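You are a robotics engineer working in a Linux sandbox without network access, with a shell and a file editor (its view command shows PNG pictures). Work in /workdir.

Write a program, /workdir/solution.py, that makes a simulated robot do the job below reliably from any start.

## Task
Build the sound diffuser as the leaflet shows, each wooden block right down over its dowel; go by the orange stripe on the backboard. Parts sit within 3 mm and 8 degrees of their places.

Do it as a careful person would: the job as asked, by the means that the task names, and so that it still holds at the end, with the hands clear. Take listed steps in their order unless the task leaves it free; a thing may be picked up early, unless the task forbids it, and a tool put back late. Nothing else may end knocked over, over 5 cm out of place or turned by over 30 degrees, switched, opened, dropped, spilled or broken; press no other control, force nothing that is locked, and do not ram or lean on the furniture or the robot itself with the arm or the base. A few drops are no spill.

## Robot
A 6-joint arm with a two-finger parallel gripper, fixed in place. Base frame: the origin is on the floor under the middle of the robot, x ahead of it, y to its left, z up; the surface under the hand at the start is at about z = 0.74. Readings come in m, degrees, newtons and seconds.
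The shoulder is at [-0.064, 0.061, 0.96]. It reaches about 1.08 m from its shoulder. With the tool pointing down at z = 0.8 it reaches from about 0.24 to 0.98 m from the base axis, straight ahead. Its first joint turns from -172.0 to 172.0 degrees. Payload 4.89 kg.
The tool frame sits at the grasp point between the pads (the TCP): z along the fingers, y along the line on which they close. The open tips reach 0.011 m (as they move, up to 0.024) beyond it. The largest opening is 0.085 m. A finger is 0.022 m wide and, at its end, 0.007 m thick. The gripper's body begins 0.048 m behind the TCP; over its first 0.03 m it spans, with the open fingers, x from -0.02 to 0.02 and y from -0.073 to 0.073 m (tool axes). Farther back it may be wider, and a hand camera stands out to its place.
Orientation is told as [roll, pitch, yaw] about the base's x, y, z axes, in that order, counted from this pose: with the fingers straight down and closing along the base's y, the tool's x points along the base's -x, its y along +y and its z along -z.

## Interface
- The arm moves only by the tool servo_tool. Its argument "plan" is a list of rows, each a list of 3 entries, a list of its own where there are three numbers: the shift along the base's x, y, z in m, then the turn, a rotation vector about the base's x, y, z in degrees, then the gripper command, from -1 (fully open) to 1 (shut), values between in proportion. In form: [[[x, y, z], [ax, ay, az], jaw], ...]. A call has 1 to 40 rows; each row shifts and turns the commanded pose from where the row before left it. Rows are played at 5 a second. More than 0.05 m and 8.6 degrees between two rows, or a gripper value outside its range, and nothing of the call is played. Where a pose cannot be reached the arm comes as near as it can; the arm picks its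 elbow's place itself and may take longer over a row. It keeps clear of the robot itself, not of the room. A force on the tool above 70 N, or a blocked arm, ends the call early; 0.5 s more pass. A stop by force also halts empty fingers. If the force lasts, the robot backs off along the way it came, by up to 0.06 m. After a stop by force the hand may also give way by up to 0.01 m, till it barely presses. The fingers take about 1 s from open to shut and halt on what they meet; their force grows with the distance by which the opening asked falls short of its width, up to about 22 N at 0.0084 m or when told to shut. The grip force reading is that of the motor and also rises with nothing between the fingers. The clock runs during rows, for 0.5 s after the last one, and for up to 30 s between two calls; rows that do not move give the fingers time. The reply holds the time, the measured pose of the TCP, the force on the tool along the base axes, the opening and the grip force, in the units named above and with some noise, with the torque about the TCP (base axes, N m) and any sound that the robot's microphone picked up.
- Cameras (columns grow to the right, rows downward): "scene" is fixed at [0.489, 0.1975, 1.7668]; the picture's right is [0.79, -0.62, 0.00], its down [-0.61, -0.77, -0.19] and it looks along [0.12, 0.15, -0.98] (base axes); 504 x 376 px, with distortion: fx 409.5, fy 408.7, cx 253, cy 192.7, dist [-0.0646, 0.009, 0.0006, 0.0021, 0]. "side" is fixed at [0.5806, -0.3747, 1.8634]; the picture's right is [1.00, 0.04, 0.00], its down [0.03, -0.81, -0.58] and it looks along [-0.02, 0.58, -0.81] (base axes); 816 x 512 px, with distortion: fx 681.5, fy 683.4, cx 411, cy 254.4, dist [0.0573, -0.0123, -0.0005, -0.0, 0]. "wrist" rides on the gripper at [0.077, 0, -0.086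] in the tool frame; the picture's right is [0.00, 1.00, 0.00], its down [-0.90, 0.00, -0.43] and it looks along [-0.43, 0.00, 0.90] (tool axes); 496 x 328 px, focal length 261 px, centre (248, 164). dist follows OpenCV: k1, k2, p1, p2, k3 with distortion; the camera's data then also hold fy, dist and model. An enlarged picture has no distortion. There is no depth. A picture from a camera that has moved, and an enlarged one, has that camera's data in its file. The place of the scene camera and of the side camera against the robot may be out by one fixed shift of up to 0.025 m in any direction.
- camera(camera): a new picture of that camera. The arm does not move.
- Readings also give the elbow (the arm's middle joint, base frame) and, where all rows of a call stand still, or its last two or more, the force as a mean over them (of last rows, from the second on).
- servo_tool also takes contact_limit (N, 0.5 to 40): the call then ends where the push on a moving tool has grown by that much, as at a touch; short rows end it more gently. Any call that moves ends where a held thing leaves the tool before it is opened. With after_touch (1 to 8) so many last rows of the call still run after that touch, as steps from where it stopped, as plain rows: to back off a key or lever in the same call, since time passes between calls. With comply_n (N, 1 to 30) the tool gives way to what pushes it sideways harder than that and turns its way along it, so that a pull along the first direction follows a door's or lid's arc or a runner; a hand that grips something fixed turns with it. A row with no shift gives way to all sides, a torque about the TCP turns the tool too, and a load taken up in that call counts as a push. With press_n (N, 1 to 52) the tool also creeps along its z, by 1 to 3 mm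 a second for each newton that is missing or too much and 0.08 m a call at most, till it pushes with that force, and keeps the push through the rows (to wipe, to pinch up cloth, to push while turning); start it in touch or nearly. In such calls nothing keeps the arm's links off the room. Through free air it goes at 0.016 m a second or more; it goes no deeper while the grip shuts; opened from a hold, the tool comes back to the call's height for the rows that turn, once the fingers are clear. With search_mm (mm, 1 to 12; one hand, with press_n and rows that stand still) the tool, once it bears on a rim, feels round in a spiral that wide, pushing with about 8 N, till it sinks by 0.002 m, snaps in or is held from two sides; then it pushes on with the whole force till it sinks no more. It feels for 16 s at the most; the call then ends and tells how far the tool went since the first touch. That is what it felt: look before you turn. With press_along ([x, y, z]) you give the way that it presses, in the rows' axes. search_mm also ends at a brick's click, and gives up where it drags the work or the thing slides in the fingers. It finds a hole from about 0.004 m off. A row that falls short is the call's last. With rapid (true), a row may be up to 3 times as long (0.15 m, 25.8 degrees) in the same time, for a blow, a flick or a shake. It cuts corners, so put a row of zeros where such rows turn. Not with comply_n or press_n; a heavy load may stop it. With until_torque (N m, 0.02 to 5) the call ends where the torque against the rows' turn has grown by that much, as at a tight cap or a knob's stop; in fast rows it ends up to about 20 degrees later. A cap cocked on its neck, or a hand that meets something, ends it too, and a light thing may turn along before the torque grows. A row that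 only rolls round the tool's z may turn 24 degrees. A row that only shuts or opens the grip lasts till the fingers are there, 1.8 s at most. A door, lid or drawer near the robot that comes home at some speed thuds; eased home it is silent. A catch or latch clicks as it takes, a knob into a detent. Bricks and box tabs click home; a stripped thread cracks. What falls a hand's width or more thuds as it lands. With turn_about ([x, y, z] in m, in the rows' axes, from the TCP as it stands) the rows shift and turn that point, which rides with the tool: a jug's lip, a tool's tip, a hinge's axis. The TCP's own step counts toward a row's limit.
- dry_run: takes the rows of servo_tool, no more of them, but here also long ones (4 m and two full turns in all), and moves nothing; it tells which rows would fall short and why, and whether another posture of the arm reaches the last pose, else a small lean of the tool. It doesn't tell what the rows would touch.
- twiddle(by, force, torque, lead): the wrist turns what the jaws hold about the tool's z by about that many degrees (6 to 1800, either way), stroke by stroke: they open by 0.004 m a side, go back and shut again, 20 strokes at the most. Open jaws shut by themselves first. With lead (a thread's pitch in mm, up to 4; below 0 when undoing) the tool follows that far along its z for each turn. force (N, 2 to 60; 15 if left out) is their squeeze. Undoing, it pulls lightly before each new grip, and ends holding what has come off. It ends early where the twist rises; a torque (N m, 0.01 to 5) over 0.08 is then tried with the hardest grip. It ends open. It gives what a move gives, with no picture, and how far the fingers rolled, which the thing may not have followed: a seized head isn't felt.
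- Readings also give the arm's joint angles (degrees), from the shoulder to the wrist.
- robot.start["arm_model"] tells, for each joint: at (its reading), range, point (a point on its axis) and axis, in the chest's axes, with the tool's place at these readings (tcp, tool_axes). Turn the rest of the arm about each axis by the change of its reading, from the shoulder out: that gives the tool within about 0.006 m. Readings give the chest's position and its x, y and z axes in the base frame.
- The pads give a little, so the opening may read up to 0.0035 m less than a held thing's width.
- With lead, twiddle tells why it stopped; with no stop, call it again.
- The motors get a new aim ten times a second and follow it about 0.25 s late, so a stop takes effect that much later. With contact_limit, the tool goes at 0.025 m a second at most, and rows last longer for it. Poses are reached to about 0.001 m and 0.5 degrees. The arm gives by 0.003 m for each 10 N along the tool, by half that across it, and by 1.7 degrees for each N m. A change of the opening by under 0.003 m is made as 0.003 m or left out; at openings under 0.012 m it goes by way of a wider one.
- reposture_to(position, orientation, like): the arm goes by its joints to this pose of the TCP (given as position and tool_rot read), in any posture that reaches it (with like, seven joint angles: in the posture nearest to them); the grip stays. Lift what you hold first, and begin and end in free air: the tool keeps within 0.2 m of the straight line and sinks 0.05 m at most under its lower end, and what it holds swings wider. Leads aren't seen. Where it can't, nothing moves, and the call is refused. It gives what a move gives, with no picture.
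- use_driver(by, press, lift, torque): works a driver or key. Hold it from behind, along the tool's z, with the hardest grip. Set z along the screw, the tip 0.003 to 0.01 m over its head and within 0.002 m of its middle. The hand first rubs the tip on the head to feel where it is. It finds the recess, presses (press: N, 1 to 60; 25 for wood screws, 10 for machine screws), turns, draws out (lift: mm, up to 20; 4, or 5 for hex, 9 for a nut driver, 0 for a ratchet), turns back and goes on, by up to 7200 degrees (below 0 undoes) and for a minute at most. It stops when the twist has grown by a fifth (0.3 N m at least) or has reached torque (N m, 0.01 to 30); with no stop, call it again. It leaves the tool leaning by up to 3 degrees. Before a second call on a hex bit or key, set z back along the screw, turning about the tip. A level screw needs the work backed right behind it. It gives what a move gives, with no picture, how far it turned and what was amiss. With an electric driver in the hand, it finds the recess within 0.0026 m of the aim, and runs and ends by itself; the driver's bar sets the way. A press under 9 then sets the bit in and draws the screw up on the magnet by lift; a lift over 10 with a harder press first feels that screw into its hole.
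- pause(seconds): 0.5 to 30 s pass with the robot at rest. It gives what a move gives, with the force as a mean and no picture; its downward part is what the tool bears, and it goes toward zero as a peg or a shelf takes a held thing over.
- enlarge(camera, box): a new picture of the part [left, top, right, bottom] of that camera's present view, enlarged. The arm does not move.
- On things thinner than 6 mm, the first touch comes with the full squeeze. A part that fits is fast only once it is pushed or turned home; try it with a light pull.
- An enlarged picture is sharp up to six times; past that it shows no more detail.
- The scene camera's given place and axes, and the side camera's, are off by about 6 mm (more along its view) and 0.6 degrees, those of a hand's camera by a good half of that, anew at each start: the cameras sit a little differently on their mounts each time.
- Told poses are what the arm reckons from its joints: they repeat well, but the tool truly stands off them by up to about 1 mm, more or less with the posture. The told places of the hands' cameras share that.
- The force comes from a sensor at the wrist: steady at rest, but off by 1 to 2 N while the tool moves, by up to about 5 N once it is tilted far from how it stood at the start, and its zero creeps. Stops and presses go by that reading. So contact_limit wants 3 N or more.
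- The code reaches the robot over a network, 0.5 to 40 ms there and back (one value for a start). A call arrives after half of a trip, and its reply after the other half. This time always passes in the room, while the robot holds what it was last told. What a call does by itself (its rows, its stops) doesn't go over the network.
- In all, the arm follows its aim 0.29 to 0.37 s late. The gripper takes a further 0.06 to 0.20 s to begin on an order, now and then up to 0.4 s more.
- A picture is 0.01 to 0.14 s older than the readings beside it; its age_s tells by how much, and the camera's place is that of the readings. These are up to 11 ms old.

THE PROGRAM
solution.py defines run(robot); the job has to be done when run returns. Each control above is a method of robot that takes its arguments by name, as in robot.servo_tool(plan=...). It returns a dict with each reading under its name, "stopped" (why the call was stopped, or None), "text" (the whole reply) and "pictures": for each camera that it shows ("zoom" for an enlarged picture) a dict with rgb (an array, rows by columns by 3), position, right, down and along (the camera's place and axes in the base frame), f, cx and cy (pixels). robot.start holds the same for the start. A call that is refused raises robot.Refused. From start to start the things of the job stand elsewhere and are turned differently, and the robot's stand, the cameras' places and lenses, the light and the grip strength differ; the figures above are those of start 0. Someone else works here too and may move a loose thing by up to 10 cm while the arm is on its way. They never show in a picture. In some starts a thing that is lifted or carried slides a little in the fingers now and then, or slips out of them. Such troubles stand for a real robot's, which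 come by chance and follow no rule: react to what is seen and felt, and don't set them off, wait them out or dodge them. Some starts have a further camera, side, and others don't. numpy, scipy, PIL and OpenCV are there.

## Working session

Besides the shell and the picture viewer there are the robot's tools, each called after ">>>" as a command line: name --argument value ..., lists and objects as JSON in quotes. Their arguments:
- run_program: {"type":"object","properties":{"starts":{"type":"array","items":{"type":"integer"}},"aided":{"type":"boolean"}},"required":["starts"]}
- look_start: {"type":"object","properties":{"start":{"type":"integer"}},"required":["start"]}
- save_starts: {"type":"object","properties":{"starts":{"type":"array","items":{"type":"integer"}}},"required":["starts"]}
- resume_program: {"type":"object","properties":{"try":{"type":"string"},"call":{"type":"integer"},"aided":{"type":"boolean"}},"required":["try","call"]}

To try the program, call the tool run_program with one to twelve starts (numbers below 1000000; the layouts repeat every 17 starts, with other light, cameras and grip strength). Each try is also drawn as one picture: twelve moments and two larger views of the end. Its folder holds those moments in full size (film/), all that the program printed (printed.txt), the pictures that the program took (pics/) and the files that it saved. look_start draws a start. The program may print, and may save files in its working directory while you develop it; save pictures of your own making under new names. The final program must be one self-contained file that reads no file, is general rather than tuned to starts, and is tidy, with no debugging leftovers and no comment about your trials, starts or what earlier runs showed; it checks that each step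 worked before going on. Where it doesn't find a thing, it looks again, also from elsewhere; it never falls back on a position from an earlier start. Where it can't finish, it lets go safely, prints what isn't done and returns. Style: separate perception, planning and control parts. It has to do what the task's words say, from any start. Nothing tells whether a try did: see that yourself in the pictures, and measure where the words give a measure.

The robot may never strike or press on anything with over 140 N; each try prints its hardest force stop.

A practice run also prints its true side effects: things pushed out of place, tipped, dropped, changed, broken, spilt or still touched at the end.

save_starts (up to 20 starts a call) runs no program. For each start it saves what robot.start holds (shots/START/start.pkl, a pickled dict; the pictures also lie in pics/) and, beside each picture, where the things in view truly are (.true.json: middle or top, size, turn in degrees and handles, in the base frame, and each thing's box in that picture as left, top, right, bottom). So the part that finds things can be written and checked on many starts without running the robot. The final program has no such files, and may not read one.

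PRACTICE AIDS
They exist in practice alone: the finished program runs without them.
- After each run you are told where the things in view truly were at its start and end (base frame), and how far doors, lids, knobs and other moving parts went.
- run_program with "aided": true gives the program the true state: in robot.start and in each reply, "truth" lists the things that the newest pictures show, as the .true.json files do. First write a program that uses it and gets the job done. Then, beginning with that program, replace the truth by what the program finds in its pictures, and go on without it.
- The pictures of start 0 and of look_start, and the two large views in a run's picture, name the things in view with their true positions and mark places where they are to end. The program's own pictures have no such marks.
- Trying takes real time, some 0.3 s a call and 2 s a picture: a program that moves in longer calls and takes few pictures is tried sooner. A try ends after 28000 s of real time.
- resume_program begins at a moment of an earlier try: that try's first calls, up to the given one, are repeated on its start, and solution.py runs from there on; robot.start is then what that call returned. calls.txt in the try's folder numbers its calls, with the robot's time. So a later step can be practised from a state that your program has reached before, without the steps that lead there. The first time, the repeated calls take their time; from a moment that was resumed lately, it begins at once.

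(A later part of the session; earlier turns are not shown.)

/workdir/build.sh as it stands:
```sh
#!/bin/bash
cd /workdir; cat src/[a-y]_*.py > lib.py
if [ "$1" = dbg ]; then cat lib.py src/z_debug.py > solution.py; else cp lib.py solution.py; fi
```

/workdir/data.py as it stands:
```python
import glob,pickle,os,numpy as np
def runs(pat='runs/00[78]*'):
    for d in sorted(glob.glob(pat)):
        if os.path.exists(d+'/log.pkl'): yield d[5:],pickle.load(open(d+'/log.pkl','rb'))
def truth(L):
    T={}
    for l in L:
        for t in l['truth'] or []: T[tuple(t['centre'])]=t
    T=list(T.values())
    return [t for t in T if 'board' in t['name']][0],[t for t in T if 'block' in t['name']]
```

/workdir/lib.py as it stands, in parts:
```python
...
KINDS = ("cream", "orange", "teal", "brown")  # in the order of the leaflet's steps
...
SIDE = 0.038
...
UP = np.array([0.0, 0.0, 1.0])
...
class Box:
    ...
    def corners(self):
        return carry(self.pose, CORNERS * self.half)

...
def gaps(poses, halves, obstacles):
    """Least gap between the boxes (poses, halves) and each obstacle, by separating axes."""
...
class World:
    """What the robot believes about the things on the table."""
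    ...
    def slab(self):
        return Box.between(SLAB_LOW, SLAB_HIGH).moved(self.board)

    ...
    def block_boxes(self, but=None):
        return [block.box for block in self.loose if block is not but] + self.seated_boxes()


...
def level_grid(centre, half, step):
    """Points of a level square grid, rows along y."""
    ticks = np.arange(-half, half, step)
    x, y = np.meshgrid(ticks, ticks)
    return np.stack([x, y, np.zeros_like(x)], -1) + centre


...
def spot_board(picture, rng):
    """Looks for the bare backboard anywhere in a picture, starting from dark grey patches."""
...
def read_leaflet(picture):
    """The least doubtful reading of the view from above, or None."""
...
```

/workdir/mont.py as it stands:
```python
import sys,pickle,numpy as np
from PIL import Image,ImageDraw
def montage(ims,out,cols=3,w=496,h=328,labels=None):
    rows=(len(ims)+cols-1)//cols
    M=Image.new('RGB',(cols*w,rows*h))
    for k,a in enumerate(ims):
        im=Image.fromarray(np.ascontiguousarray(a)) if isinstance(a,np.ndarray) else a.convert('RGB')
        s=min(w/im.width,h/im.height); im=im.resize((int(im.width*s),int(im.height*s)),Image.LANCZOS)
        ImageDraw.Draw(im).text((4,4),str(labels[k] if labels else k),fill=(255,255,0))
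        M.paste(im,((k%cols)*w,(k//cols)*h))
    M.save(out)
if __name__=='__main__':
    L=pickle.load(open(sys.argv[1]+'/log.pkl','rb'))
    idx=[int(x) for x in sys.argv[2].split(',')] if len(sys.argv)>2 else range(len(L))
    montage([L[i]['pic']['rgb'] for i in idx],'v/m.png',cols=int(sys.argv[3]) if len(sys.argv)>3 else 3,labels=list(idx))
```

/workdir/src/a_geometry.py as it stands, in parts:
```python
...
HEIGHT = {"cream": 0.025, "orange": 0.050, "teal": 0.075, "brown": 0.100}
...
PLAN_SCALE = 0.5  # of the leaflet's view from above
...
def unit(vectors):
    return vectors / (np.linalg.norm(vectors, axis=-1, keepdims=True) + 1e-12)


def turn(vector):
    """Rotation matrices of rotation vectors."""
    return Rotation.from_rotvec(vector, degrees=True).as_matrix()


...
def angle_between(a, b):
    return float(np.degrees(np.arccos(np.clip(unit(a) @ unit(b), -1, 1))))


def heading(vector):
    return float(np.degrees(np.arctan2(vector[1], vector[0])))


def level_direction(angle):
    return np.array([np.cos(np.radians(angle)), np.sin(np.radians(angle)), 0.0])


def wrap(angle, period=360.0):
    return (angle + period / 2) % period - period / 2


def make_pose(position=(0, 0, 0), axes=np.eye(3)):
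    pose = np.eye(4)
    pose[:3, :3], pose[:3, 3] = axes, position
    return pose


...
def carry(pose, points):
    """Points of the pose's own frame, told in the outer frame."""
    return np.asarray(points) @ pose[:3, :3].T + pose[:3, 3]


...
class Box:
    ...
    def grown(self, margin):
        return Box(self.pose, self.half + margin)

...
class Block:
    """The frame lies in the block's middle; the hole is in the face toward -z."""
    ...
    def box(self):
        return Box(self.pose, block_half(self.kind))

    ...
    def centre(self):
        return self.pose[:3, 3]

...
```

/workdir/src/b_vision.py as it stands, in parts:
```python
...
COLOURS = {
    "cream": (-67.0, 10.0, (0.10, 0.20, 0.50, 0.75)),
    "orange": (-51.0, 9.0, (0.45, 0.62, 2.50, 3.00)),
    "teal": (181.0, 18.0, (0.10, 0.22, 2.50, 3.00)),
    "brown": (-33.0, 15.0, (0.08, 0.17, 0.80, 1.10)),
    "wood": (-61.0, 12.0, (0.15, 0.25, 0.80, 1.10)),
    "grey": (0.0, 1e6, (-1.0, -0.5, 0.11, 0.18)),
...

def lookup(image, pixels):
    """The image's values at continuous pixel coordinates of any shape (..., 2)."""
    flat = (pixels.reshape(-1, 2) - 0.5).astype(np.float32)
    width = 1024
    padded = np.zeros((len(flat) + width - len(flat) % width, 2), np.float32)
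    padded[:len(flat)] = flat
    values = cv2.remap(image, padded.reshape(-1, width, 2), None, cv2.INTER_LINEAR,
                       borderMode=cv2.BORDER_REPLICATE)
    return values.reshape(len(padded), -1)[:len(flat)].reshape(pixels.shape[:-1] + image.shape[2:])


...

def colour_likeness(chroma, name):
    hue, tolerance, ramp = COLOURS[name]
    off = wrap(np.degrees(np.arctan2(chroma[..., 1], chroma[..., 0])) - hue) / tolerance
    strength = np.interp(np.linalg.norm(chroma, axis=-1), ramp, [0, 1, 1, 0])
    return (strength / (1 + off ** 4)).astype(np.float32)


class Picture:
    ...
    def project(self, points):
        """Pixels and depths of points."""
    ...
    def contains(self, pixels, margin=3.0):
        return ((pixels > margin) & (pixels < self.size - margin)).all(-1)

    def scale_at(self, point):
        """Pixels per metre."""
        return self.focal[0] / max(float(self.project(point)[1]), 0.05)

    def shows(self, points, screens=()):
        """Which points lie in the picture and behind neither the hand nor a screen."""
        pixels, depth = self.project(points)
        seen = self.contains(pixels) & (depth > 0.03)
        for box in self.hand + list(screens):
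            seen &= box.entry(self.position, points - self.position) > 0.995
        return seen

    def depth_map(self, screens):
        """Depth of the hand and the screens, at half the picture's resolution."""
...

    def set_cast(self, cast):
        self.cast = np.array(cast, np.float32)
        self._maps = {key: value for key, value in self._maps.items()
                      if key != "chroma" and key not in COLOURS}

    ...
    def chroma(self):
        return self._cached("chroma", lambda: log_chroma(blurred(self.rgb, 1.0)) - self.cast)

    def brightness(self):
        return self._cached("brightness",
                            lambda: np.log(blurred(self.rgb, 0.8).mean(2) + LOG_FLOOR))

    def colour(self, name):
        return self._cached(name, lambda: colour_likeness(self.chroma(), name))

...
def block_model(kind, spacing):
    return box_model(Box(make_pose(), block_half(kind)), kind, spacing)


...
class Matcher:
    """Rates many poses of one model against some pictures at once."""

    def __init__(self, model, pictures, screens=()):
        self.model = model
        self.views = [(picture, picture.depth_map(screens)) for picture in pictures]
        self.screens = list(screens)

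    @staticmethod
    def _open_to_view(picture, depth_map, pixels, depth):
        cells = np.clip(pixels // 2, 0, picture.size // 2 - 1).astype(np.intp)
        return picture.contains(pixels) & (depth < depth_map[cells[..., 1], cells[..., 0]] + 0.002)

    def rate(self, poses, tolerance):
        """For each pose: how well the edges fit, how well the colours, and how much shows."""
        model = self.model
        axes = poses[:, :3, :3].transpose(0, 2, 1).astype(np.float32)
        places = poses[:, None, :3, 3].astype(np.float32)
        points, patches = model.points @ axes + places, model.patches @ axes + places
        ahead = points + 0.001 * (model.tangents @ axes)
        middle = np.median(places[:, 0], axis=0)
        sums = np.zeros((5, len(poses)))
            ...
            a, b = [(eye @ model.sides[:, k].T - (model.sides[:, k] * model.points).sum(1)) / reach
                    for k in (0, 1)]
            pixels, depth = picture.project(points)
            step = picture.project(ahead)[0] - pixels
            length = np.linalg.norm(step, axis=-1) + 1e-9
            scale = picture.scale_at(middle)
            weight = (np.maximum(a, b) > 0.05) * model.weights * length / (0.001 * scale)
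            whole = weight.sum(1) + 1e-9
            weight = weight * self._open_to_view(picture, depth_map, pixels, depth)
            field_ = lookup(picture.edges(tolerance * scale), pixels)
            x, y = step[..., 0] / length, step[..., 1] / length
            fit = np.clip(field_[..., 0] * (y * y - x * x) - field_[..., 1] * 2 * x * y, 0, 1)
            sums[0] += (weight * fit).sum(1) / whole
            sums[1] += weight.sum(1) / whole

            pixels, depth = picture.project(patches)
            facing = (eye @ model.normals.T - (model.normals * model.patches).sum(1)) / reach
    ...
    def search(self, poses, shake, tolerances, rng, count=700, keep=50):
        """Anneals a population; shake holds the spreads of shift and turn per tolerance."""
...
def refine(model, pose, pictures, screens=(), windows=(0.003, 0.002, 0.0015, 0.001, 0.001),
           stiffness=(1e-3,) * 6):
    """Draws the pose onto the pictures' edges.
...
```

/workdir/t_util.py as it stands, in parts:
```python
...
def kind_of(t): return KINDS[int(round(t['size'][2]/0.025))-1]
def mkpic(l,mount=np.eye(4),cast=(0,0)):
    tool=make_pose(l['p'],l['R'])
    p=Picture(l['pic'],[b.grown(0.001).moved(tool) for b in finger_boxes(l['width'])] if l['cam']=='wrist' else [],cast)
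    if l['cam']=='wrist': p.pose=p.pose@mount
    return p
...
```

View /workdir/v/m.png

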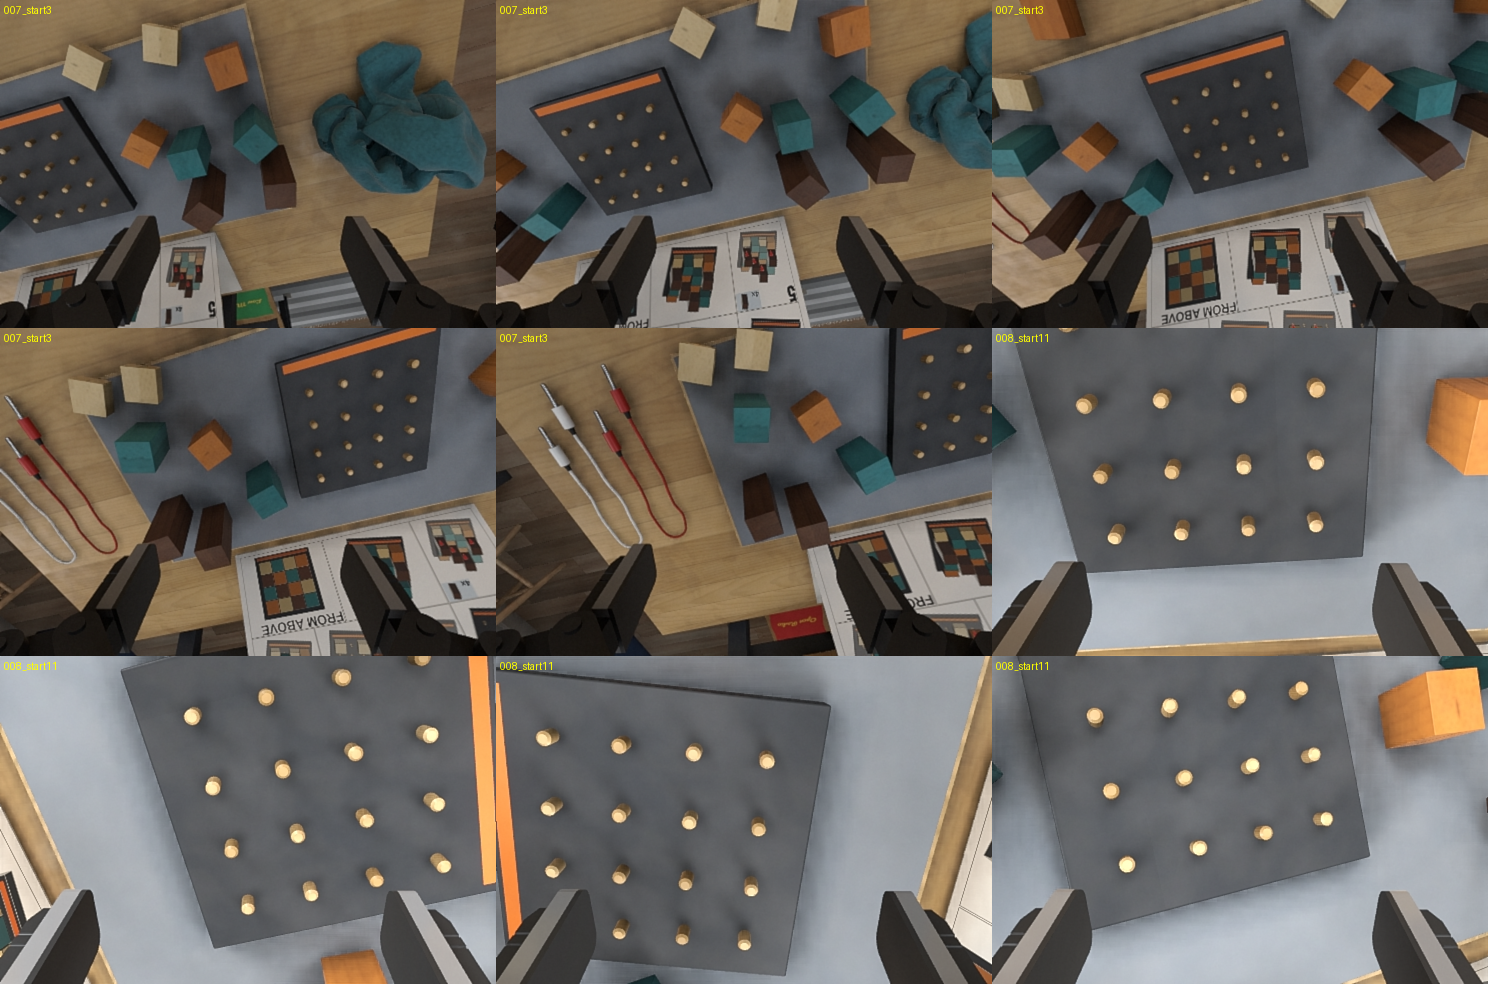

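```bash
cd /workdir && cat >> t_util.py <<'E'
CAL=pickle.load(open('cal.pkl','rb'))
E
cat > t5.py <<'E'
from t_util import *
import json
first=True; S={}
for name,L in runs():
    b,bl=truth(L); mount,T,cast=CAL[name]
    if first: print(bl[0]); first=False
    blocks=[Block(kind_of(t),make_pose(t['centre'],turn([0,0,t['yaw']]))) for t in bl]
    boxes=[k.box.grown(.004) for k in blocks]
    P=[mkpic(l,mount,cast) for l in L if l['tag']=='survey']
    row={}
    for k,t in zip(blocks,bl):
        if abs(k.centre[2]-0.751-HEIGHT[k.kind]/2)>0.0011: continue
        m=block_model(k.kind,0.01)
        for p in P:
            X=carry(k.pose,m.patches); n=m.normals@k.pose[:3,:3].T
            ok=((unit(p.position-X)*n).sum(1)>0.3)&p.shows(X,[x for x,o in zip(boxes,blocks) if o is not k])
            u=p.project(X[ok])[0]
            if not ok.any(): continue
            v=np.c_[lookup(p.chroma(),u),lookup(p.rgb,u),n[ok,2]]
            row.setdefault(k.kind,[]).append(v); S.setdefault(k.kind,[]).append(v)
    X=np.array([T[:3,3]+level_direction(-135)*(0.21+d)+level_direction(-45)*s for d in (0,0.02) for s in np.linspace(-.3,.3,20)]); X[:,2]=.74
    for p in P:
        ok=p.shows(X,boxes); u=p.project(X[ok])[0]
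        if ok.any(): v=np.c_[lookup(p.chroma(),u),lookup(p.rgb,u),np.ones(ok.sum())]; row.setdefault('table',[]).append(v); S.setdefault('table',[]).append(v)
    out=name[9:].ljust(3)
    for k in ('cream','table','orange','teal','brown'):
        if k not in row: continue
        v=np.concatenate(row[k]); v=v[v[:,5]>.5]; c=np.median(v,0); out+=f' | {k} h{heading(c):.0f} s{np.hypot(*c[:2]):.2f} R{c[2]:.0f}'
    print(out)
for k,v in S.items():
    v=np.concatenate(v)
    for top in (1,0):
        w=v[(v[:,5]>.5)==top]
        if not len(w): continue
        h=wrap(np.degrees(np.arctan2(w[:,1],w[:,0]))-COLOURS.get(k,COLOURS['wood'])[0])+COLOURS.get(k,COLOURS['wood'])[0]
        print(k,top,len(w),'hue',np.percentile(h,[2,10,50,90,98]).round(),'sat',np.percentile(np.hypot(w[:,0],w[:,1]),[2,10,50,90,98]),'R',np.percentile(w[:,2],[2,50,98]).round())
s=pickle.load(open('shots/0/start.pkl','rb')); print(s['arm_model']); print([k for k in s])
for i in range(17):
    s=pickle.load(open(f'shots/{i}/start.pkl','rb')); j=s['arm_model']['joints'] if isinstance(s['arm_model'],dict) else None
    print(i,s['position'],s['tool_rot'],s['chest position'],j[0]['point'],list(s['pictures']))
E
python3 t5.py
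```

```text
{'name': 'diffuser block', 'centre': [0.393, 0.361, 0.76], 'size': [0.038, 0.038, 0.025], 'yaw': 170.0, 'tilt': 19, 'foot_top_z': [0.74, 0.781]}
1   | orange h-55 s0.75 R209 | teal h-178 s0.56 R69 | brown h-35 s0.37 R103
3   | cream h-64 s0.33 R162 | orange h-53 s0.76 R146 | teal h-178 s0.53 R51 | brown h-34 s0.37 R77
4   | cream h-66 s0.29 R251 | orange h-53 s0.73 R212 | teal h-180 s0.55 R76 | brown h-34 s0.35 R111
0   | cream h-70 s0.29 R238 | orange h-55 s0.74 R211 | teal h-179 s0.55 R75 | brown h-34 s0.37 R106
10  | cream h-72 s0.29 R247 | orange h-55 s0.73 R224 | teal h-178 s0.52 R82 | brown h-34 s0.36 R118
11  | cream h-65 s0.32 R253 | orange h-54 s0.73 R242 | teal h-178 s0.54 R89 | brown h-34 s0.38 R133
13  | cream h-64 s0.32 R214 | table h-61 s0.45 R167 | orange h-52 s0.71 R197 | teal h-178 s0.49 R74 | brown h-34 s0.34 R108
14  | cream h-67 s0.33 R176 | orange h-53 s0.76 R160 | teal h-179 s0.54 R56 | brown h-33 s0.35 R81
16  | cream h-65 s0.31 R229 | orange h-53 s0.73 R203 | teal h-179 s0.53 R71 | brown h-34 s0.35 R103
2   | cream h-85 s0.25 R254 | orange h-55 s0.68 R232 | teal h-177 s0.47 R96 | brown h-34 s0.37 R127
5   | cream h-65 s0.32 R229 | orange h-53 s0.75 R203 | teal h-178 s0.53 R74 | brown h-35 s0.37 R108
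6   | cream h-72 s0.30 R255 | orange h-53 s0.72 R230 | teal h-179 s0.51 R87 | brown h-34 s0.35 R127
7   | cream h-67 s0.31 R250 | orange h-53 s0.75 R221 | teal h-177 s0.53 R85 | brown h-34 s0.37 R123
orange 1 529 hue [-58. -57. -53. -50. -48.] sat [0.54 0.65 0.74 0.79 0.82] R [139. 211. 254.]
orange 0 417 hue [-58. -56. -53. -49. -46.] sat [0.6  0.69 0.82 0.9  0.94] R [ 63. 110. 200.]
teal 1 561 hue [180. 181. 182. 183. 188.] sat [0.23 0.41 0.53 0.59 0.62] R [ 45.  77. 150.]
teal 0 572 hue [179. 182. 185. 192. 199.] sat [0.33 0.39 0.5  0.6  0.65] R [17. 36. 71.]
brown 1 326 hue [-38. -36. -34. -31. -26.] sat [0.2  0.27 0.36 0.41 0.43] R [ 71. 112. 161.]
brown 0 526 hue [-46. -43. -38. -34. -30.] sat [0.32 0.38 0.49 0.57 0.61] R [24. 49. 87.]
cream 1 379 hue [-88. -75. -66. -64. -63.] sat [0.23 0.27 0.31 0.35 0.37] R [153. 239. 255.]
cream 0 203 hue [-68. -65. -62. -58. -54.] sat [0.22 0.25 0.37 0.45 0.5 ] R [ 61. 110. 201.]
table 1 4 hue [-62. -61. -61. -60. -60.] sat [0.44 0.44 0.45 0.46 0.46] R [163. 167. 175.]
{'at': [63.81, 5.39, 0.0, 94.53, 99.96, 90.0, 63.8], 'range': [[-170.0, 170.0], [-95.0, 112.0], [0.0, 0.0], [2.0, 164.0], [-66.0, 273.0], [-170.0, 170.0], [-175.0, 175.0]], 'point': [[0.06, 0.0, 0.0], [-0.0638, 0.0609, 0.0], [-0.0638, 0.0609, 0.0], [0.0713, 0.0389, 0.4231], [0.2417, 0.3854, 0.3556], [0.1278, 0.4415, 0.3556], [0.1719, 0.5312, 0.2556]], 'axis': [[0.0, 0.0, 1.0], [-0.8974, 0.4413, 0.0], [0.0, 0.0, 0.0], [-0.8974, 0.4413, 0.0], [0.8974, -0.4413, 0.0], [-0.4413, -0.8974, -0.0006], [0.0003, 0.0005, -1.0]], 'slides': [False, False, False, False, False, False, False], 'tcp': [0.172, 0.5313, 0.1136], 'tool_axes': [[-1.0, -0.0002, -0.0003], [-0.0002, 1.0, 0.0005], [0.0003, 0.0005, -1.0]]}
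['stopped', 'text', 'time', 'position', 'tool_rot', 'contact_force', 'torque', 'width', 'grasp_force', 'joint angles', 'elbow', 'chest position', 'chest axes', 'pictures', 'arm_model']Traceback (most recent call last):
  File "/workdir/t5.py", line 39, in <module>
    s=pickle.load(open(f'shots/{i}/start.pkl','rb')); j=s['arm_model']['joints'] if isinstance(s['arm_model'],dict) else None
                                                        ~~~~~~~~~~~~~~^^^^^^^^^^
KeyError: 'joints'
```

```bash
cd /workdir && python3 - <<'E'
import pickle,numpy as np
for i in range(17):
    s=pickle.load(open(f'shots/{i}/start.pkl','rb')); m=s['arm_model']
    print(i,s['position'],s['tool_rot'],s['chest position'],m['point'][0],s['joint angles'],list(s['pictures']))
E
```

```text
0 [0.172, 0.5314, 1.0735] [0.0, 0.0, 0.0] [0.0002, 0.0002, 0.96] [0.06, 0.0, 0.0] [63.8, 5.4, 0.0, 94.5, 100.0, 90.0, 63.8] ['scene', 'wrist', 'side']
1 [0.3873, 0.5045, 1.0048] [0.1, 0.0, 0.1] [-0.0, -0.0, 0.96] [0.06, 0.0, 0.0] [44.1, 15.5, 0.0, 92.7, 108.3, 90.0, 44.1] ['scene', 'wrist', 'side']
2 [0.1109, 0.4264, 1.0799] [0.0, 0.0, 0.0] [0.0001, 0.0001, 0.9601] [0.06, 0.0, 0.0] [65.0, -10.8, 0.0, 109.0, 98.1, 90.0, 65.0] ['scene', 'wrist', 'side']
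3 [0.5731, -0.0781, 1.0007] [0.0, 0.0, 0.1] [-0.0001, -0.0001, 0.9599] [0.06, 0.0, 0.0] [-23.6, 4.8, 0.0, 106.3, 111.1, 90.0, -23.7] ['scene', 'wrist', 'side']
4 [0.554, 0.0829, 1.0241] [0.0, 0.0, 0.1] [0.0, 0.0001, 0.9599] [0.06, 0.0, 0.0] [-6.0, 1.2, 0.0, 106.4, 107.7, 90.0, -6.0] ['scene', 'wrist', 'side']
5 [0.3973, 0.2886, 1.0173] [0.0, 0.1, 0.1] [0.0, -0.0001, 0.96] [0.06, 0.0, 0.0] [22.9, -6.6, 0.0, 114.9, 108.2, 90.0, 22.8] ['scene', 'wrist', 'side']
6 [0.4482, 0.2882, 0.993] [0.0, 0.1, 0.1] [-0.0001, -0.0001, 0.96] [0.06, 0.0, 0.0] [20.4, 0.3, 0.0, 112.1, 112.4, 89.9, 20.4] ['scene', 'wrist', 'side']
7 [0.5406, -0.1367, 1.0485] [0.0, 0.0, 0.0] [0.0001, 0.0001, 0.9601] [0.06, 0.0, 0.0] [-31.4, 0.1, 0.0, 103.8, 104.0, 90.0, -31.4] ['scene', 'wrist', 'side']
8 [0.401, 0.3061, 1.0101] [0.0, 0.0, 0.0] [-0.0001, 0.0002, 0.96] [0.06, 0.0, 0.0] [24.9, -4.2, 0.0, 113.8, 109.6, 90.0, 24.8] ['scene', 'wrist', 'side']
9 [0.4101, 0.4121, 1.0527] [0.0, 0.0, 0.0] [0.0, -0.0001, 0.9599] [0.06, 0.0, 0.0] [35.3, 5.6, 0.0, 97.4, 103.0, 90.0, 35.3] ['scene', 'wrist', 'side']
10 [0.4354, 0.4479, 1.0377] [0.1, 0.0, 0.0] [-0.0, 0.0002, 0.9598] [0.06, 0.0, 0.0] [36.8, 12.0, 0.0, 92.1, 104.2, 90.0, 36.8] ['scene', 'wrist', 'side']
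11 [0.2981, 0.5127, 1.0067] [0.0, 0.0, 0.1] [0.0001, -0.0002, 0.9602] [0.06, 0.0, 0.0] [51.4, 10.7, 0.0, 98.5, 109.2, 90.0, 51.3] ['scene', 'wrist', 'side']
12 [0.6297, 0.0751, 1.0816] [0.0, -0.1, 0.1] [0.0, 0.0002, 0.96] [0.06, 0.0, 0.0] [-6.0, 9.5, 0.0, 88.6, 98.3, 90.0, -6.1] ['scene', 'wrist', 'side']
13 [0.5729, 0.2008, 1.0327] [0.0, 0.0, -0.1] [-0.0001, 0.0, 0.9599] [0.06, 0.0, 0.0] [7.3, 7.7, 0.0, 98.0, 105.7, 90.0, 7.4] ['scene', 'wrist', 'side']
14 [0.4366, 0.2549, 1.0934] [0.0, 0.1, 0.0] [0.0, 0.0001, 0.9601] [0.06, 0.0, 0.0] [17.0, -7.4, 0.0, 104.1, 96.7, 90.0, 16.9] ['scene', 'wrist', 'side']
15 [0.4884, 0.3664, 1.1002] [0.0, 0.0, 0.0] [0.0001, 0.0001, 0.96] [0.06, 0.0, 0.0] [26.8, 7.8, 0.0, 87.9, 95.6, 90.0, 26.8] ['scene', 'wrist', 'side']
16 [0.5599, -0.0301, 1.051] [0.0, 0.0, 0.0] [-0.0, 0.0001, 0.9601] [0.06, 0.0, 0.0] [-19.0, 0.2, 0.0, 103.4, 103.6, 90.0, -18.9] ['scene', 'wrist', 'side']
```

```bash
cd /workdir && python3 - <<'E'
import re
s=open('src/b_vision.py').read()
s=s.replace('''    "cream": (-67.0, 10.0, (0.10, 0.20, 0.50, 0.75)),
    "orange": (-51.0, 9.0, (0.45, 0.62, 2.50, 3.00)),
    "teal": (181.0, 18.0, (0.10, 0.22, 2.50, 3.00)),
    "brown": (-33.0, 15.0, (0.08, 0.17, 0.80, 1.10)),
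    "wood": (-61.0, 12.0, (0.15, 0.25, 0.80, 1.10)),''','''    "cream": (-66.0, 14.0, (0.10, 0.18, 0.48, 0.62)),
    "orange": (-53.0, 11.0, (0.45, 0.60, 2.50, 3.00)),
    "teal": (184.0, 22.0, (0.10, 0.22, 2.50, 3.00)),
    "brown": (-35.0, 14.0, (0.08, 0.17, 0.70, 0.90)),
    "wood": (-62.0, 14.0, (0.12, 0.22, 0.62, 0.80)),''')
s=s.replace('''def colour_likeness(chroma, name):
    hue, tolerance, ramp = COLOURS[name]
    off = wrap(np.degrees(np.arctan2(chroma[..., 1], chroma[..., 0])) - hue) / tolerance
    strength = np.interp(np.linalg.norm(chroma, axis=-1), ramp, [0, 1, 1, 0])
''','''def colour_likeness(chroma, burnt, name):
    """From 0 to 1; where the red channel is burnt out, the true red may be any higher."""
    hue, tolerance, ramp = COLOURS[name]
    red, blue = chroma[..., 0], chroma[..., 1]
    if name in ("cream", "orange", "wood"):
        red = np.where(burnt, np.maximum(red, blue / np.tan(np.radians(hue))), red)
    off = wrap(np.degrees(np.arctan2(blue, red)) - hue) / tolerance
    strength = np.interp(np.hypot(red, blue), ramp, [0, 1, 1, 0])
''')
s=s.replace('''lambda: colour_likeness(self.chroma(), name))''','''lambda: colour_likeness(self.chroma(), self.rgb[..., 0] > 245, name))''')
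open('src/b_vision.py','w').write(s)
E
cat > src/e_blocks.py <<'E'


# ======================================================================================
# Perception: the blocks
# ======================================================================================

SURE, LIKELY = 0.62, 0.45  # merits of a fit
ON_ITS_SIDE = turn([90.0, 0.0, 0.0])


def block_merit(block, pictures, screens):
    matcher = Matcher(block_model(block.kind, 0.006), pictures, screens)
    return float(matcher.merit(block.pose[None], 0.0012)[0])


def track_block(block, pictures, screens, stiffness=(0.02,) * 6):
    """The block drawn onto the pictures, with its merit."""
    pose = refine(block_model(block.kind, 0.004), block.pose, pictures, screens, stiffness=stiffness)
    found = Block(block.kind, pose)
    return found, block_merit(found, pictures, screens)


def resting_poses(kind, seed, floors, count, rng):
    """Poses round a seed in which a block stands or lies flat on one of the floors."""
    poses = np.repeat(make_pose(seed)[None], count, 0)
    lying = np.arange(count) % 2 == 1
    poses[lying, :3, :3] = ON_ITS_SIDE
    poses[:, :3, :3] = turn(rng.uniform(0, 180, (count, 1)) * UP) @ poses[:, :3, :3]
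    poses[:, :2, 3] += rng.normal(0, 0.010, (count, 2))
    poses[:, 2, 3] = rng.choice(floors, count) + np.where(lying, SIDE, HEIGHT[kind]) / 2
    return poses


def tumbled_poses(seed, count, rng):
    poses = np.repeat(make_pose(seed)[None], count, 0)
    poses[:, :3, :3] = Rotation.from_quat(rng.normal(size=(count, 4))).as_matrix()
    poses[:, :3, 3] += rng.normal(0, 0.008, (count, 3))
    return poses


def fit_block(kind, seed, pictures, screens, floors, rng):
    """The best block of a kind round a seed, with its merit: first at rest, then in any pose."""
    pictures = [picture for picture in pictures if picture.contains(picture.project(seed)[0], -10)]
    matcher = Matcher(block_model(kind, 0.02), pictures, screens)
    resting = matcher.search(resting_poses(kind, seed, floors, 1200, rng), np.array([1, 1, 0, 0, 0, 2000]),
                             (0.005, 0.004, 0.003, 0.002, 0.0015), rng, 300, 30)
    best = track_block(Block(kind, resting[0]), pictures, screens)
    if 0.12 < best[1] < SURE:
        for poses in (resting, tumbled_poses(seed, 2500, rng)):
            pose = matcher.search(poses, np.array([1, 1, 1, 2000, 2000, 2000]),
                                  (0.005, 0.005, 0.004, 0.004, 0.003, 0.002, 0.0015), rng, 500, 40)[0]
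            best = max(best, track_block(Block(kind, pose), pictures, screens), key=lambda fit: fit[1])
    return best


class Votes:
    """For points of space: how far the pictures agree on a block's colour there."""

    def __init__(self, pictures, points, screens):
        self.points = points
        self.views = []
        for picture in pictures:
            pixels, depth = picture.project(points)
            seen = picture.open_to_view(picture.depth_map(screens), pixels, depth)
            self.views.append((picture, seen, pixels[seen], picture.scale_at(points.mean(0))))
        self.counts = sum(seen.astype(np.float32) for _, seen, _, _ in self.views)

    def cast(self, kind, explained):
        total = np.zeros(len(self.points), np.float32)
        for picture, seen, pixels, scale in self.views:
            likeness = picture.colour(kind).copy()
            if kind == "cream":  # the table top is much like it, but darker
                light = picture.brightness()
                likeness *= np.clip((light - box_blurred(light, 0.11 * scale)) / 0.15, 0, 1)
            for box in explained:
                outline = picture.project(box.grown(0.003).corners())[0].clip(-3000, 3000)
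                cv2.fillConvexPoly(likeness, cv2.convexHull(outline.astype(np.int32)), 0)
            blob = box_blurred(likeness, 0.026 * scale) - 0.7 * box_blurred(likeness, 0.11 * scale)
            total[seen] += lookup(blob, pixels)
        return total / (self.counts + 0.7)


def find_blocks(pictures, world, wanted, rng):
    """Looks round the backboard for the wanted number of further blocks of each kind."""
    floors = (world.mat_z, world.table_z)
    grid = level_grid(world.board[:3, 3] * [1, 1, 0], 0.54, 0.008).reshape(-1, 3)
    points = np.concatenate([grid + UP * (world.mat_z + z) for z in (0.004, 0.018, 0.035, 0.055, 0.08, 0.11)])
    fixed = [world.slab()] + [world.leaflet] * (world.leaflet is not None)
    votes = Votes(pictures, points, fixed)
    found = []
    for kind in reversed(KINDS):
        tried, fits, tally = np.zeros(len(points), bool), [], None
        for _ in range(wanted[kind] + 14 if wanted[kind] else 0):
            known = world.block_boxes() + [block.box for block in found + [fit[0] for fit in fits]]
            if tally is None:
                tally = votes.cast(kind, known)
            best = np.argmax(np.where(tried, -1, tally))
            if tally[best] < 0.1 or sum(merit > SURE for _, merit in fits) >= wanted[kind]:
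                break
            tried |= np.linalg.norm((points - points[best]) * [1, 1, 0.6], axis=1) < 0.024
            block, merit = fit_block(kind, points[best], pictures, fixed + known, floors, rng)
            DEBUG(kind, points[best], tally[best], block, merit)
            sunk = block.box.corners()[:, 2].min() < world.table_z - 0.006
            if merit > LIKELY and not sunk and gaps(block.pose[None], block.box.half[None], fixed + known).min() > -0.006:
                fits.append((block, merit))
                tally = None
        found += [block for block, _ in sorted(fits, key=lambda fit: -fit[1])[:wanted[kind]]]
    return found
def DEBUG(*a): pass
E
python3 - <<'E'
s=open('/workdir/src/b_vision.py').read()
s=s.replace('''    @staticmethod
    def _open_to_view(picture, depth_map, pixels, depth):
        cells = np.clip(pixels // 2, 0, picture.size // 2 - 1).astype(np.intp)
        return picture.contains(pixels) & (depth < depth_map[cells[..., 1], cells[..., 0]] + 0.002)

''','')
s=s.replace('self._open_to_view(picture, depth_map','picture.open_to_view(depth_map')
s=s.replace('''    def set_cast(''','''    def open_to_view(self, depth_map, pixels, depth):
        cells = np.clip(pixels // 2, 0, self.size // 2 - 1).astype(np.intp)
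        return self.contains(pixels) & (depth < depth_map[cells[..., 1], cells[..., 0]] + 0.002)

    def set_cast(''')
s=s.replace('''def lookup(''','''def box_blurred(image, width):
    return cv2.blur(image, (int(width) // 2 * 2 + 1,) * 2)


def lookup(''',1)
open('/workdir/src/b_vision.py','w').write(s)
E
./build.sh
cat > t6.py <<'E'
from t_util import *
import lib,time,sys
rng=np.random.default_rng(0); ims=[]
for name,L in runs(sys.argv[1] if len(sys.argv)>1 else 'runs/00[78]*'):
    b,bl=truth(L); mount,T,cast=CAL[name]
    P=[mkpic(l,mount,cast) for l in L if l['tag']=='survey']
    W=World(board=T); log=[]
    lib.DEBUG=lambda *a: log.append(a)
    t0=time.time(); F=find_blocks(P,W,dict.fromkeys(KINDS,4),rng); t1=time.time()
    C=np.array([t['centre'] for t in bl]); good=[];bad=[]
    for kind,seed,v,blk,m in log:
        d=np.linalg.norm(C-blk.centre,axis=1); i=d.argmin()
        if d[i]<0.004 and kind_of(bl[i])==kind: good.append(f'{kind[0]}{m:.2f}'+(f'/{blk.tilt:.0f}:{bl[i].get("tilt",0)}' if blk.tilt>3 or bl[i].get('tilt',0) else ''))
        elif m>0.3: bad.append(f'{kind[0]}{m:.2f}(v{v:.2f},d{d[i]*1000:.0f})')
    miss=[(kind_of(t),t.get('tilt',0),sum(p.shows(np.array([t['centre']]))[0] for p in P)) for t in bl if min(np.linalg.norm(k.centre-t['centre']) for k in F)>0.004]
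    print(name[9:],f'{t1-t0:.0f}s',len(log),len(F),len(bl),' '.join(good),'| BAD',' '.join(bad),'| MISS',miss,flush=True)
E
OMP_NUM_THREADS=1 python3 t6.py
```

```text
1 11s 44 11 15 b0.77 b0.79 b0.78 t0.70 t0.64 t0.73 t0.75 o0.71 o0.74 o0.11 o0.11 | BAD b0.81(v0.65,d90) c0.38(v0.54,d296) c0.36(v0.52,d265) c0.38(v0.50,d272) c0.57(v0.50,d10) c0.34(v0.49,d79) c0.34(v0.49,d71) c0.35(v0.48,d101) c0.32(v0.46,d152) c0.34(v0.46,d126) c0.34(v0.46,d90) c0.36(v0.46,d109) c0.34(v0.46,d75) c0.40(v0.46,d203) c0.37(v0.46,d255) | MISS [('cream', 19, np.int64(0)), ('cream', 0, np.int64(0)), ('cream', 0, np.int64(0)), ('orange', 0, np.int64(0)), ('cream', 0, np.int64(0)), ('orange', 0, np.int64(0))]
3 24s 72 16 15 b0.55 b0.50 t0.55 t0.55 t0.59 o0.56 o0.56/180:0 o0.59 c0.60 | BAD b0.54(v0.62,d66) b0.61(v0.57,d5) b0.31(v0.37,d166) b0.40(v0.37,d164) b0.40(v0.35,d164) b0.40(v0.34,d163) t0.54(v0.66,d5) t0.35(v0.52,d178) t0.32(v0.46,d110) t0.31(v0.45,d108) t0.35(v0.44,d220) t0.33(v0.42,d225) t0.32(v0.42,d112) t0.33(v0.41,d261) o0.67(v0.42,d23) c0.57(v0.68,d4) c0.57(v0.64,d5) c0.55(v0.61,d5) c0.39(v0.53,d181) c0.37(v0.52,d159) c0.35(v0.52,d229) c0.32(v0.52,d262) c0.30(v0.51,d247) | MISS [('cream', 0, np.int64(2)), ('cream', 0, np.int64(3)), ('cream', 0, np.int64(2)), ('orange', 90, np.int64(1)), ('teal', 0, np.int64(3)), ('brown', 0, np.int64(3))]
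4 10s 30 16 15 b0.68 b0.65 b0.62 t0.70 t0.71 t0.67 t0.74 o0.71 o0.66 o0.72 o0.74 c0.66 c0.65 c0.65/26:26 c0.73 | BAD b0.73(v0.64,d85) b0.34(v0.46,d235) b0.42(v0.38,d186) b0.32(v0.38,d243) b0.31(v0.37,d239) b0.42(v0.37,d188) b0.42(v0.37,d188) b0.34(v0.36,d237) b0.43(v0.35,d187) b0.42(v0.33,d190) | MISS []
0 11s 44 15 15 b0.73 b0.71 b0.65 t0.78 t0.74 t0.76 t0.75 o0.78 o0.70 o0.73 o0.62 c0.72 c0.64/175:0 c0.69 | BAD b0.72(v0.60,d78) o0.37(v0.28,d80) o0.39(v0.28,d118) o0.31(v0.28,d81) o0.43(v0.28,d110) o0.33(v0.27,d109) c0.30(v0.58,d193) c0.35(v0.58,d242) c0.33(v0.55,d145) c0.31(v0.53,d245) c0.34(v0.52,d59) c0.31(v0.52,d80) c0.35(v0.52,d79) c0.32(v0.52,d240) c0.34(v0.51,d255) c0.33(v0.51,d238) | MISS [('cream', 21, np.int64(0))]
10 15s 44 16 15 b0.71 b0.62 b0.48/179:0 t0.65 t0.70 t0.69 t0.70 o0.69 o0.69 o0.72 o0.68 c0.68 c0.62 c0.58 c0.70 | BAD b0.53(v0.56,d61) b0.34(v0.46,d243) b0.32(v0.39,d240) b0.43(v0.38,d208) b0.42(v0.38,d206) b0.30(v0.36,d273) b0.33(v0.35,d242) b0.43(v0.35,d207) b0.42(v0.34,d207) b0.34(v0.34,d184) b0.32(v0.33,d246) b0.42(v0.32,d207) c0.36(v0.57,d70) c0.33(v0.57,d126) c0.40(v0.55,d64) c0.36(v0.53,d74) c0.43(v0.52,d74) c0.37(v0.52,d82) c0.33(v0.52,d151) c0.34(v0.52,d175) c0.30(v0.51,d153) | MISS []
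11 6s 30 14 15 b0.77 b0.70 b0.75 t0.77 t0.77 t0.76 t0.76 o0.71 o0.68 o0.76 o0.76 c0.64 | BAD b0.74(v0.61,d75) c0.33(v0.55,d250) c0.34(v0.55,d244) c0.36(v0.54,d87) c0.38(v0.52,d291) c0.36(v0.52,d133) c0.41(v0.52,d82) c0.37(v0.51,d99) c0.65(v0.51,d7) c0.30(v0.50,d187) c0.36(v0.50,d149) c0.36(v0.50,d234) c0.32(v0.50,d248) | MISS [('cream', 29, np.int64(0)), ('cream', 0, np.int64(0)), ('cream', 0, np.int64(0))]
13 8s 32 16 15 b0.67 b0.69 b0.73 t0.70 t0.71 t0.71 t0.72 o0.72 o0.64 o0.68 o0.73 c0.61/179:0 c0.72 c0.63 c0.66/21:20 | BAD b0.66(v0.59,d70) o0.55(v0.48,d305) c0.40(v0.56,d161) c0.43(v0.55,d192) c0.39(v0.53,d226) c0.32(v0.53,d267) c0.44(v0.53,d139) c0.46(v0.50,d139) | MISS []
14 9s 30 16 15 b0.65 b0.48 b0.68 t0.72 t0.66 t0.74 t0.71 o0.77 o0.73 o0.71 o0.73 c0.72 c0.74 c0.77/20:21 c0.74 | BAD b0.76(v0.60,d82) b0.33(v0.45,d226) b0.43(v0.38,d156) b0.34(v0.37,d219) b0.43(v0.37,d156) b0.31(v0.34,d221) b0.43(v0.34,d156) b0.43(v0.31,d156) | MISS []
16 14s 44 16 15 b0.72 b0.61/179:0 b0.46 t0.76 t0.71 t0.71 t0.73 o0.76 o0.72 o0.78 o0.74 c0.69 c0.57 c0.69 c0.63 | BAD b0.58(v0.59,d60) b0.35(v0.38,d138) b0.46(v0.37,d149) b0.58(v0.38,d150) b0.36(v0.36,d222) b0.35(v0.35,d213) b0.36(v0.34,d278) c0.36(v0.54,d53) c0.51(v0.53,d86) c0.37(v0.52,d52) c0.42(v0.50,d103) c0.33(v0.50,d191) c0.38(v0.50,d194) c0.35(v0.49,d268) c0.48(v0.49,d79) c0.35(v0.49,d87) c0.35(v0.49,d267) c0.41(v0.49,d164) | MISS [('brown', 0, np.int64(3))]
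2 12s 45 15 15 b0.71 b0.65 b0.75 t0.71 t0.56/180:0 t0.70 t0.74 o0.62 o0.71 o0.69 o0.70 c0.67 c0.66 c0.75 | BAD b0.67(v0.60,d74) t0.33(v0.44,d152) t0.31(v0.40,d259) t0.35(v0.40,d141) t0.36(v0.40,d182) t0.33(v0.40,d231) t0.30(v0.40,d229) t0.41(v0.38,d148) c0.39(v0.63,d146) c0.39(v0.62,d124) c0.36(v0.61,d219) c0.36(v0.61,d262) c0.34(v0.59,d252) c0.34(v0.57,d226) c0.32(v0.56,d245) c0.36(v0.54,d256) c0.39(v0.54,d106) c0.31(v0.53,d132) | MISS [('cream', 23, np.int64(1))]
5 14s 44 15 15 b0.67 b0.69 b0.68 t0.67 t0.70 t0.69 t0.69 o0.64 o0.68 o0.67 o0.69 c0.61 c0.64 c0.57/162:19 | BAD b0.61(v0.66,d74) b0.33(v0.41,d265) b0.31(v0.41,d237) b0.30(v0.37,d277) b0.39(v0.35,d254) b0.37(v0.34,d253) b0.40(v0.34,d234) b0.40(v0.32,d238) b0.43(v0.32,d237) c0.36(v0.58,d232) c0.33(v0.56,d245) c0.30(v0.56,d51) c0.37(v0.56,d259) c0.35(v0.56,d238) c0.42(v0.55,d161) c0.45(v0.54,d9) c0.31(v0.54,d65) c0.34(v0.53,d48) c0.37(v0.53,d254) | MISS [('cream', 20, np.int64(0))]
6 10s 30 16 15 b0.68 b0.58 b0.56 t0.75 t0.69 t0.70 t0.79 o0.76 o0.79 o0.77 o0.75 c0.71 c0.73 c0.67/25:26 c0.76/18:18 | BAD b0.73(v0.61,d69) b0.45(v0.39,d180) b0.31(v0.36,d271) b0.48(v0.35,d179) | MISS []
7 15s 45 16 15 b0.50 b0.60 b0.52 t0.71 t0.72 t0.63 t0.72 o0.66 o0.75 o0.69 c0.72 c0.72 c0.67 c0.57/179:0 | BAD b0.71(v0.61,d78) b0.33(v0.48,d230) b0.33(v0.42,d230) b0.39(v0.41,d174) b0.36(v0.40,d235) b0.40(v0.39,d174) b0.35(v0.36,d179) b0.34(v0.36,d232) b0.39(v0.35,d173) b0.30(v0.34,d172) o0.49(v0.40,d10) o0.70(v0.40,d6) c0.37(v0.60,d158) c0.39(v0.59,d173) c0.33(v0.57,d249) c0.34(v0.57,d241) c0.31(v0.54,d267) c0.36(v0.53,d240) c0.38(v0.52,d245) c0.47(v0.51,d178) c0.35(v0.50,d226) c0.41(v0.50,d144) | MISS [('orange', 90, np.int64(1))]
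```

```bash
cd /workdir && cat > t7.py <<'E'
from t_util import *
ims=[];lab=[]
for name,L in runs():
    mount,T,cast=CAL[name]
    ls=[l for l in L if l['tag'] in('leaf','survey')]
    P=[mkpic(l,mount,cast) for l in ls]; R=[read_leaflet(p) for p in P]
    pr=[(p,r) for p,r in zip(P,R) if r]
    A=sum(np.eye(3)-np.outer(*[unit(r.pose[:3,3]-p.position)]*2) for p,r in pr); b=sum((np.eye(3)-np.outer(*[unit(r.pose[:3,3]-p.position)]*2))@p.position for p,r in pr)
    p,r=pr[0]
    X=np.linalg.lstsq(A,b,rcond=None)[0]; sc=np.linalg.norm(X-p.position)/np.linalg.norm(r.pose[:3,3]-p.position)
    print(name[9:],len(pr),'scale',round(sc*PLAN_SCALE,3),'X-board',turn([0,0,45])@(X-T[:3,3]),'tilt',round(angle_between(r.pose[:3,2],UP),1),'yaw',round(heading(r.pose[:3,0]),1))
    pose=make_pose(X if len(pr)>1 else r.pose[:3,3],r.pose[:3,:3])
    if len(ims)<6:
        g=np.stack(np.meshgrid(np.arange(-.35,.15,.001),np.arange(.25,-.12,-.001)),-1); g=carry(pose,np.concatenate([g,0*g[...,:1]],-1))
        q=mkpic(L[0]); im=lookup(q.rgb,q.project(g+ (spot_board(q,np.random.default_rng(0))[0][:3,3]-T[:3,3]))[0]).clip(0,255).astype(np.uint8).copy()
        im[::50,::5]=(255,0,0); im[::5,::50]=(255,0,0); ims.append(im); lab.append(name)
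montage(ims,'v/m.png',cols=3,w=500,h=370,labels=lab)
E
python3 t7.py
```

```text
1 2 scale 0.537 X-board [0.09 0.21 0.03] tilt 60.3 yaw -46.4
3 3 scale 0.523 X-board [0.14 0.23 0.04] tilt 59.7 yaw -44.8
4 2 scale 0.523 X-board [0.12 0.24 0.04] tilt 59.4 yaw -44.0
0 2 scale 0.532 X-board [0.11 0.24 0.03] tilt 59.9 yaw -45.3
10 3 scale 0.523 X-board [0.11 0.24 0.04] tilt 60.6 yaw -45.3
11 2 scale 0.527 X-board [0.11 0.24 0.03] tilt 59.8 yaw -44.4
13 3 scale 0.532 X-board [0.17 0.23 0.03] tilt 60.6 yaw -47.1
14 2 scale 0.523 X-board [0.13 0.23 0.04] tilt 60.4 yaw -45.9
16 2 scale 0.525 X-board [0.15 0.25 0.03] tilt 60.7 yaw -44.9
2 3 scale 0.525 X-board [0.14 0.24 0.03] tilt 60.2 yaw -43.5
5 2 scale 0.508 X-board [0.04 0.23 0.04] tilt 61.4 yaw -44.9
6 2 scale 0.52 X-board [0.14 0.24 0.04] tilt 60.1 yaw -45.8
7 3 scale 0.525 X-board [0.13 0.24 0.03] tilt 59.9 yaw -44.0
```

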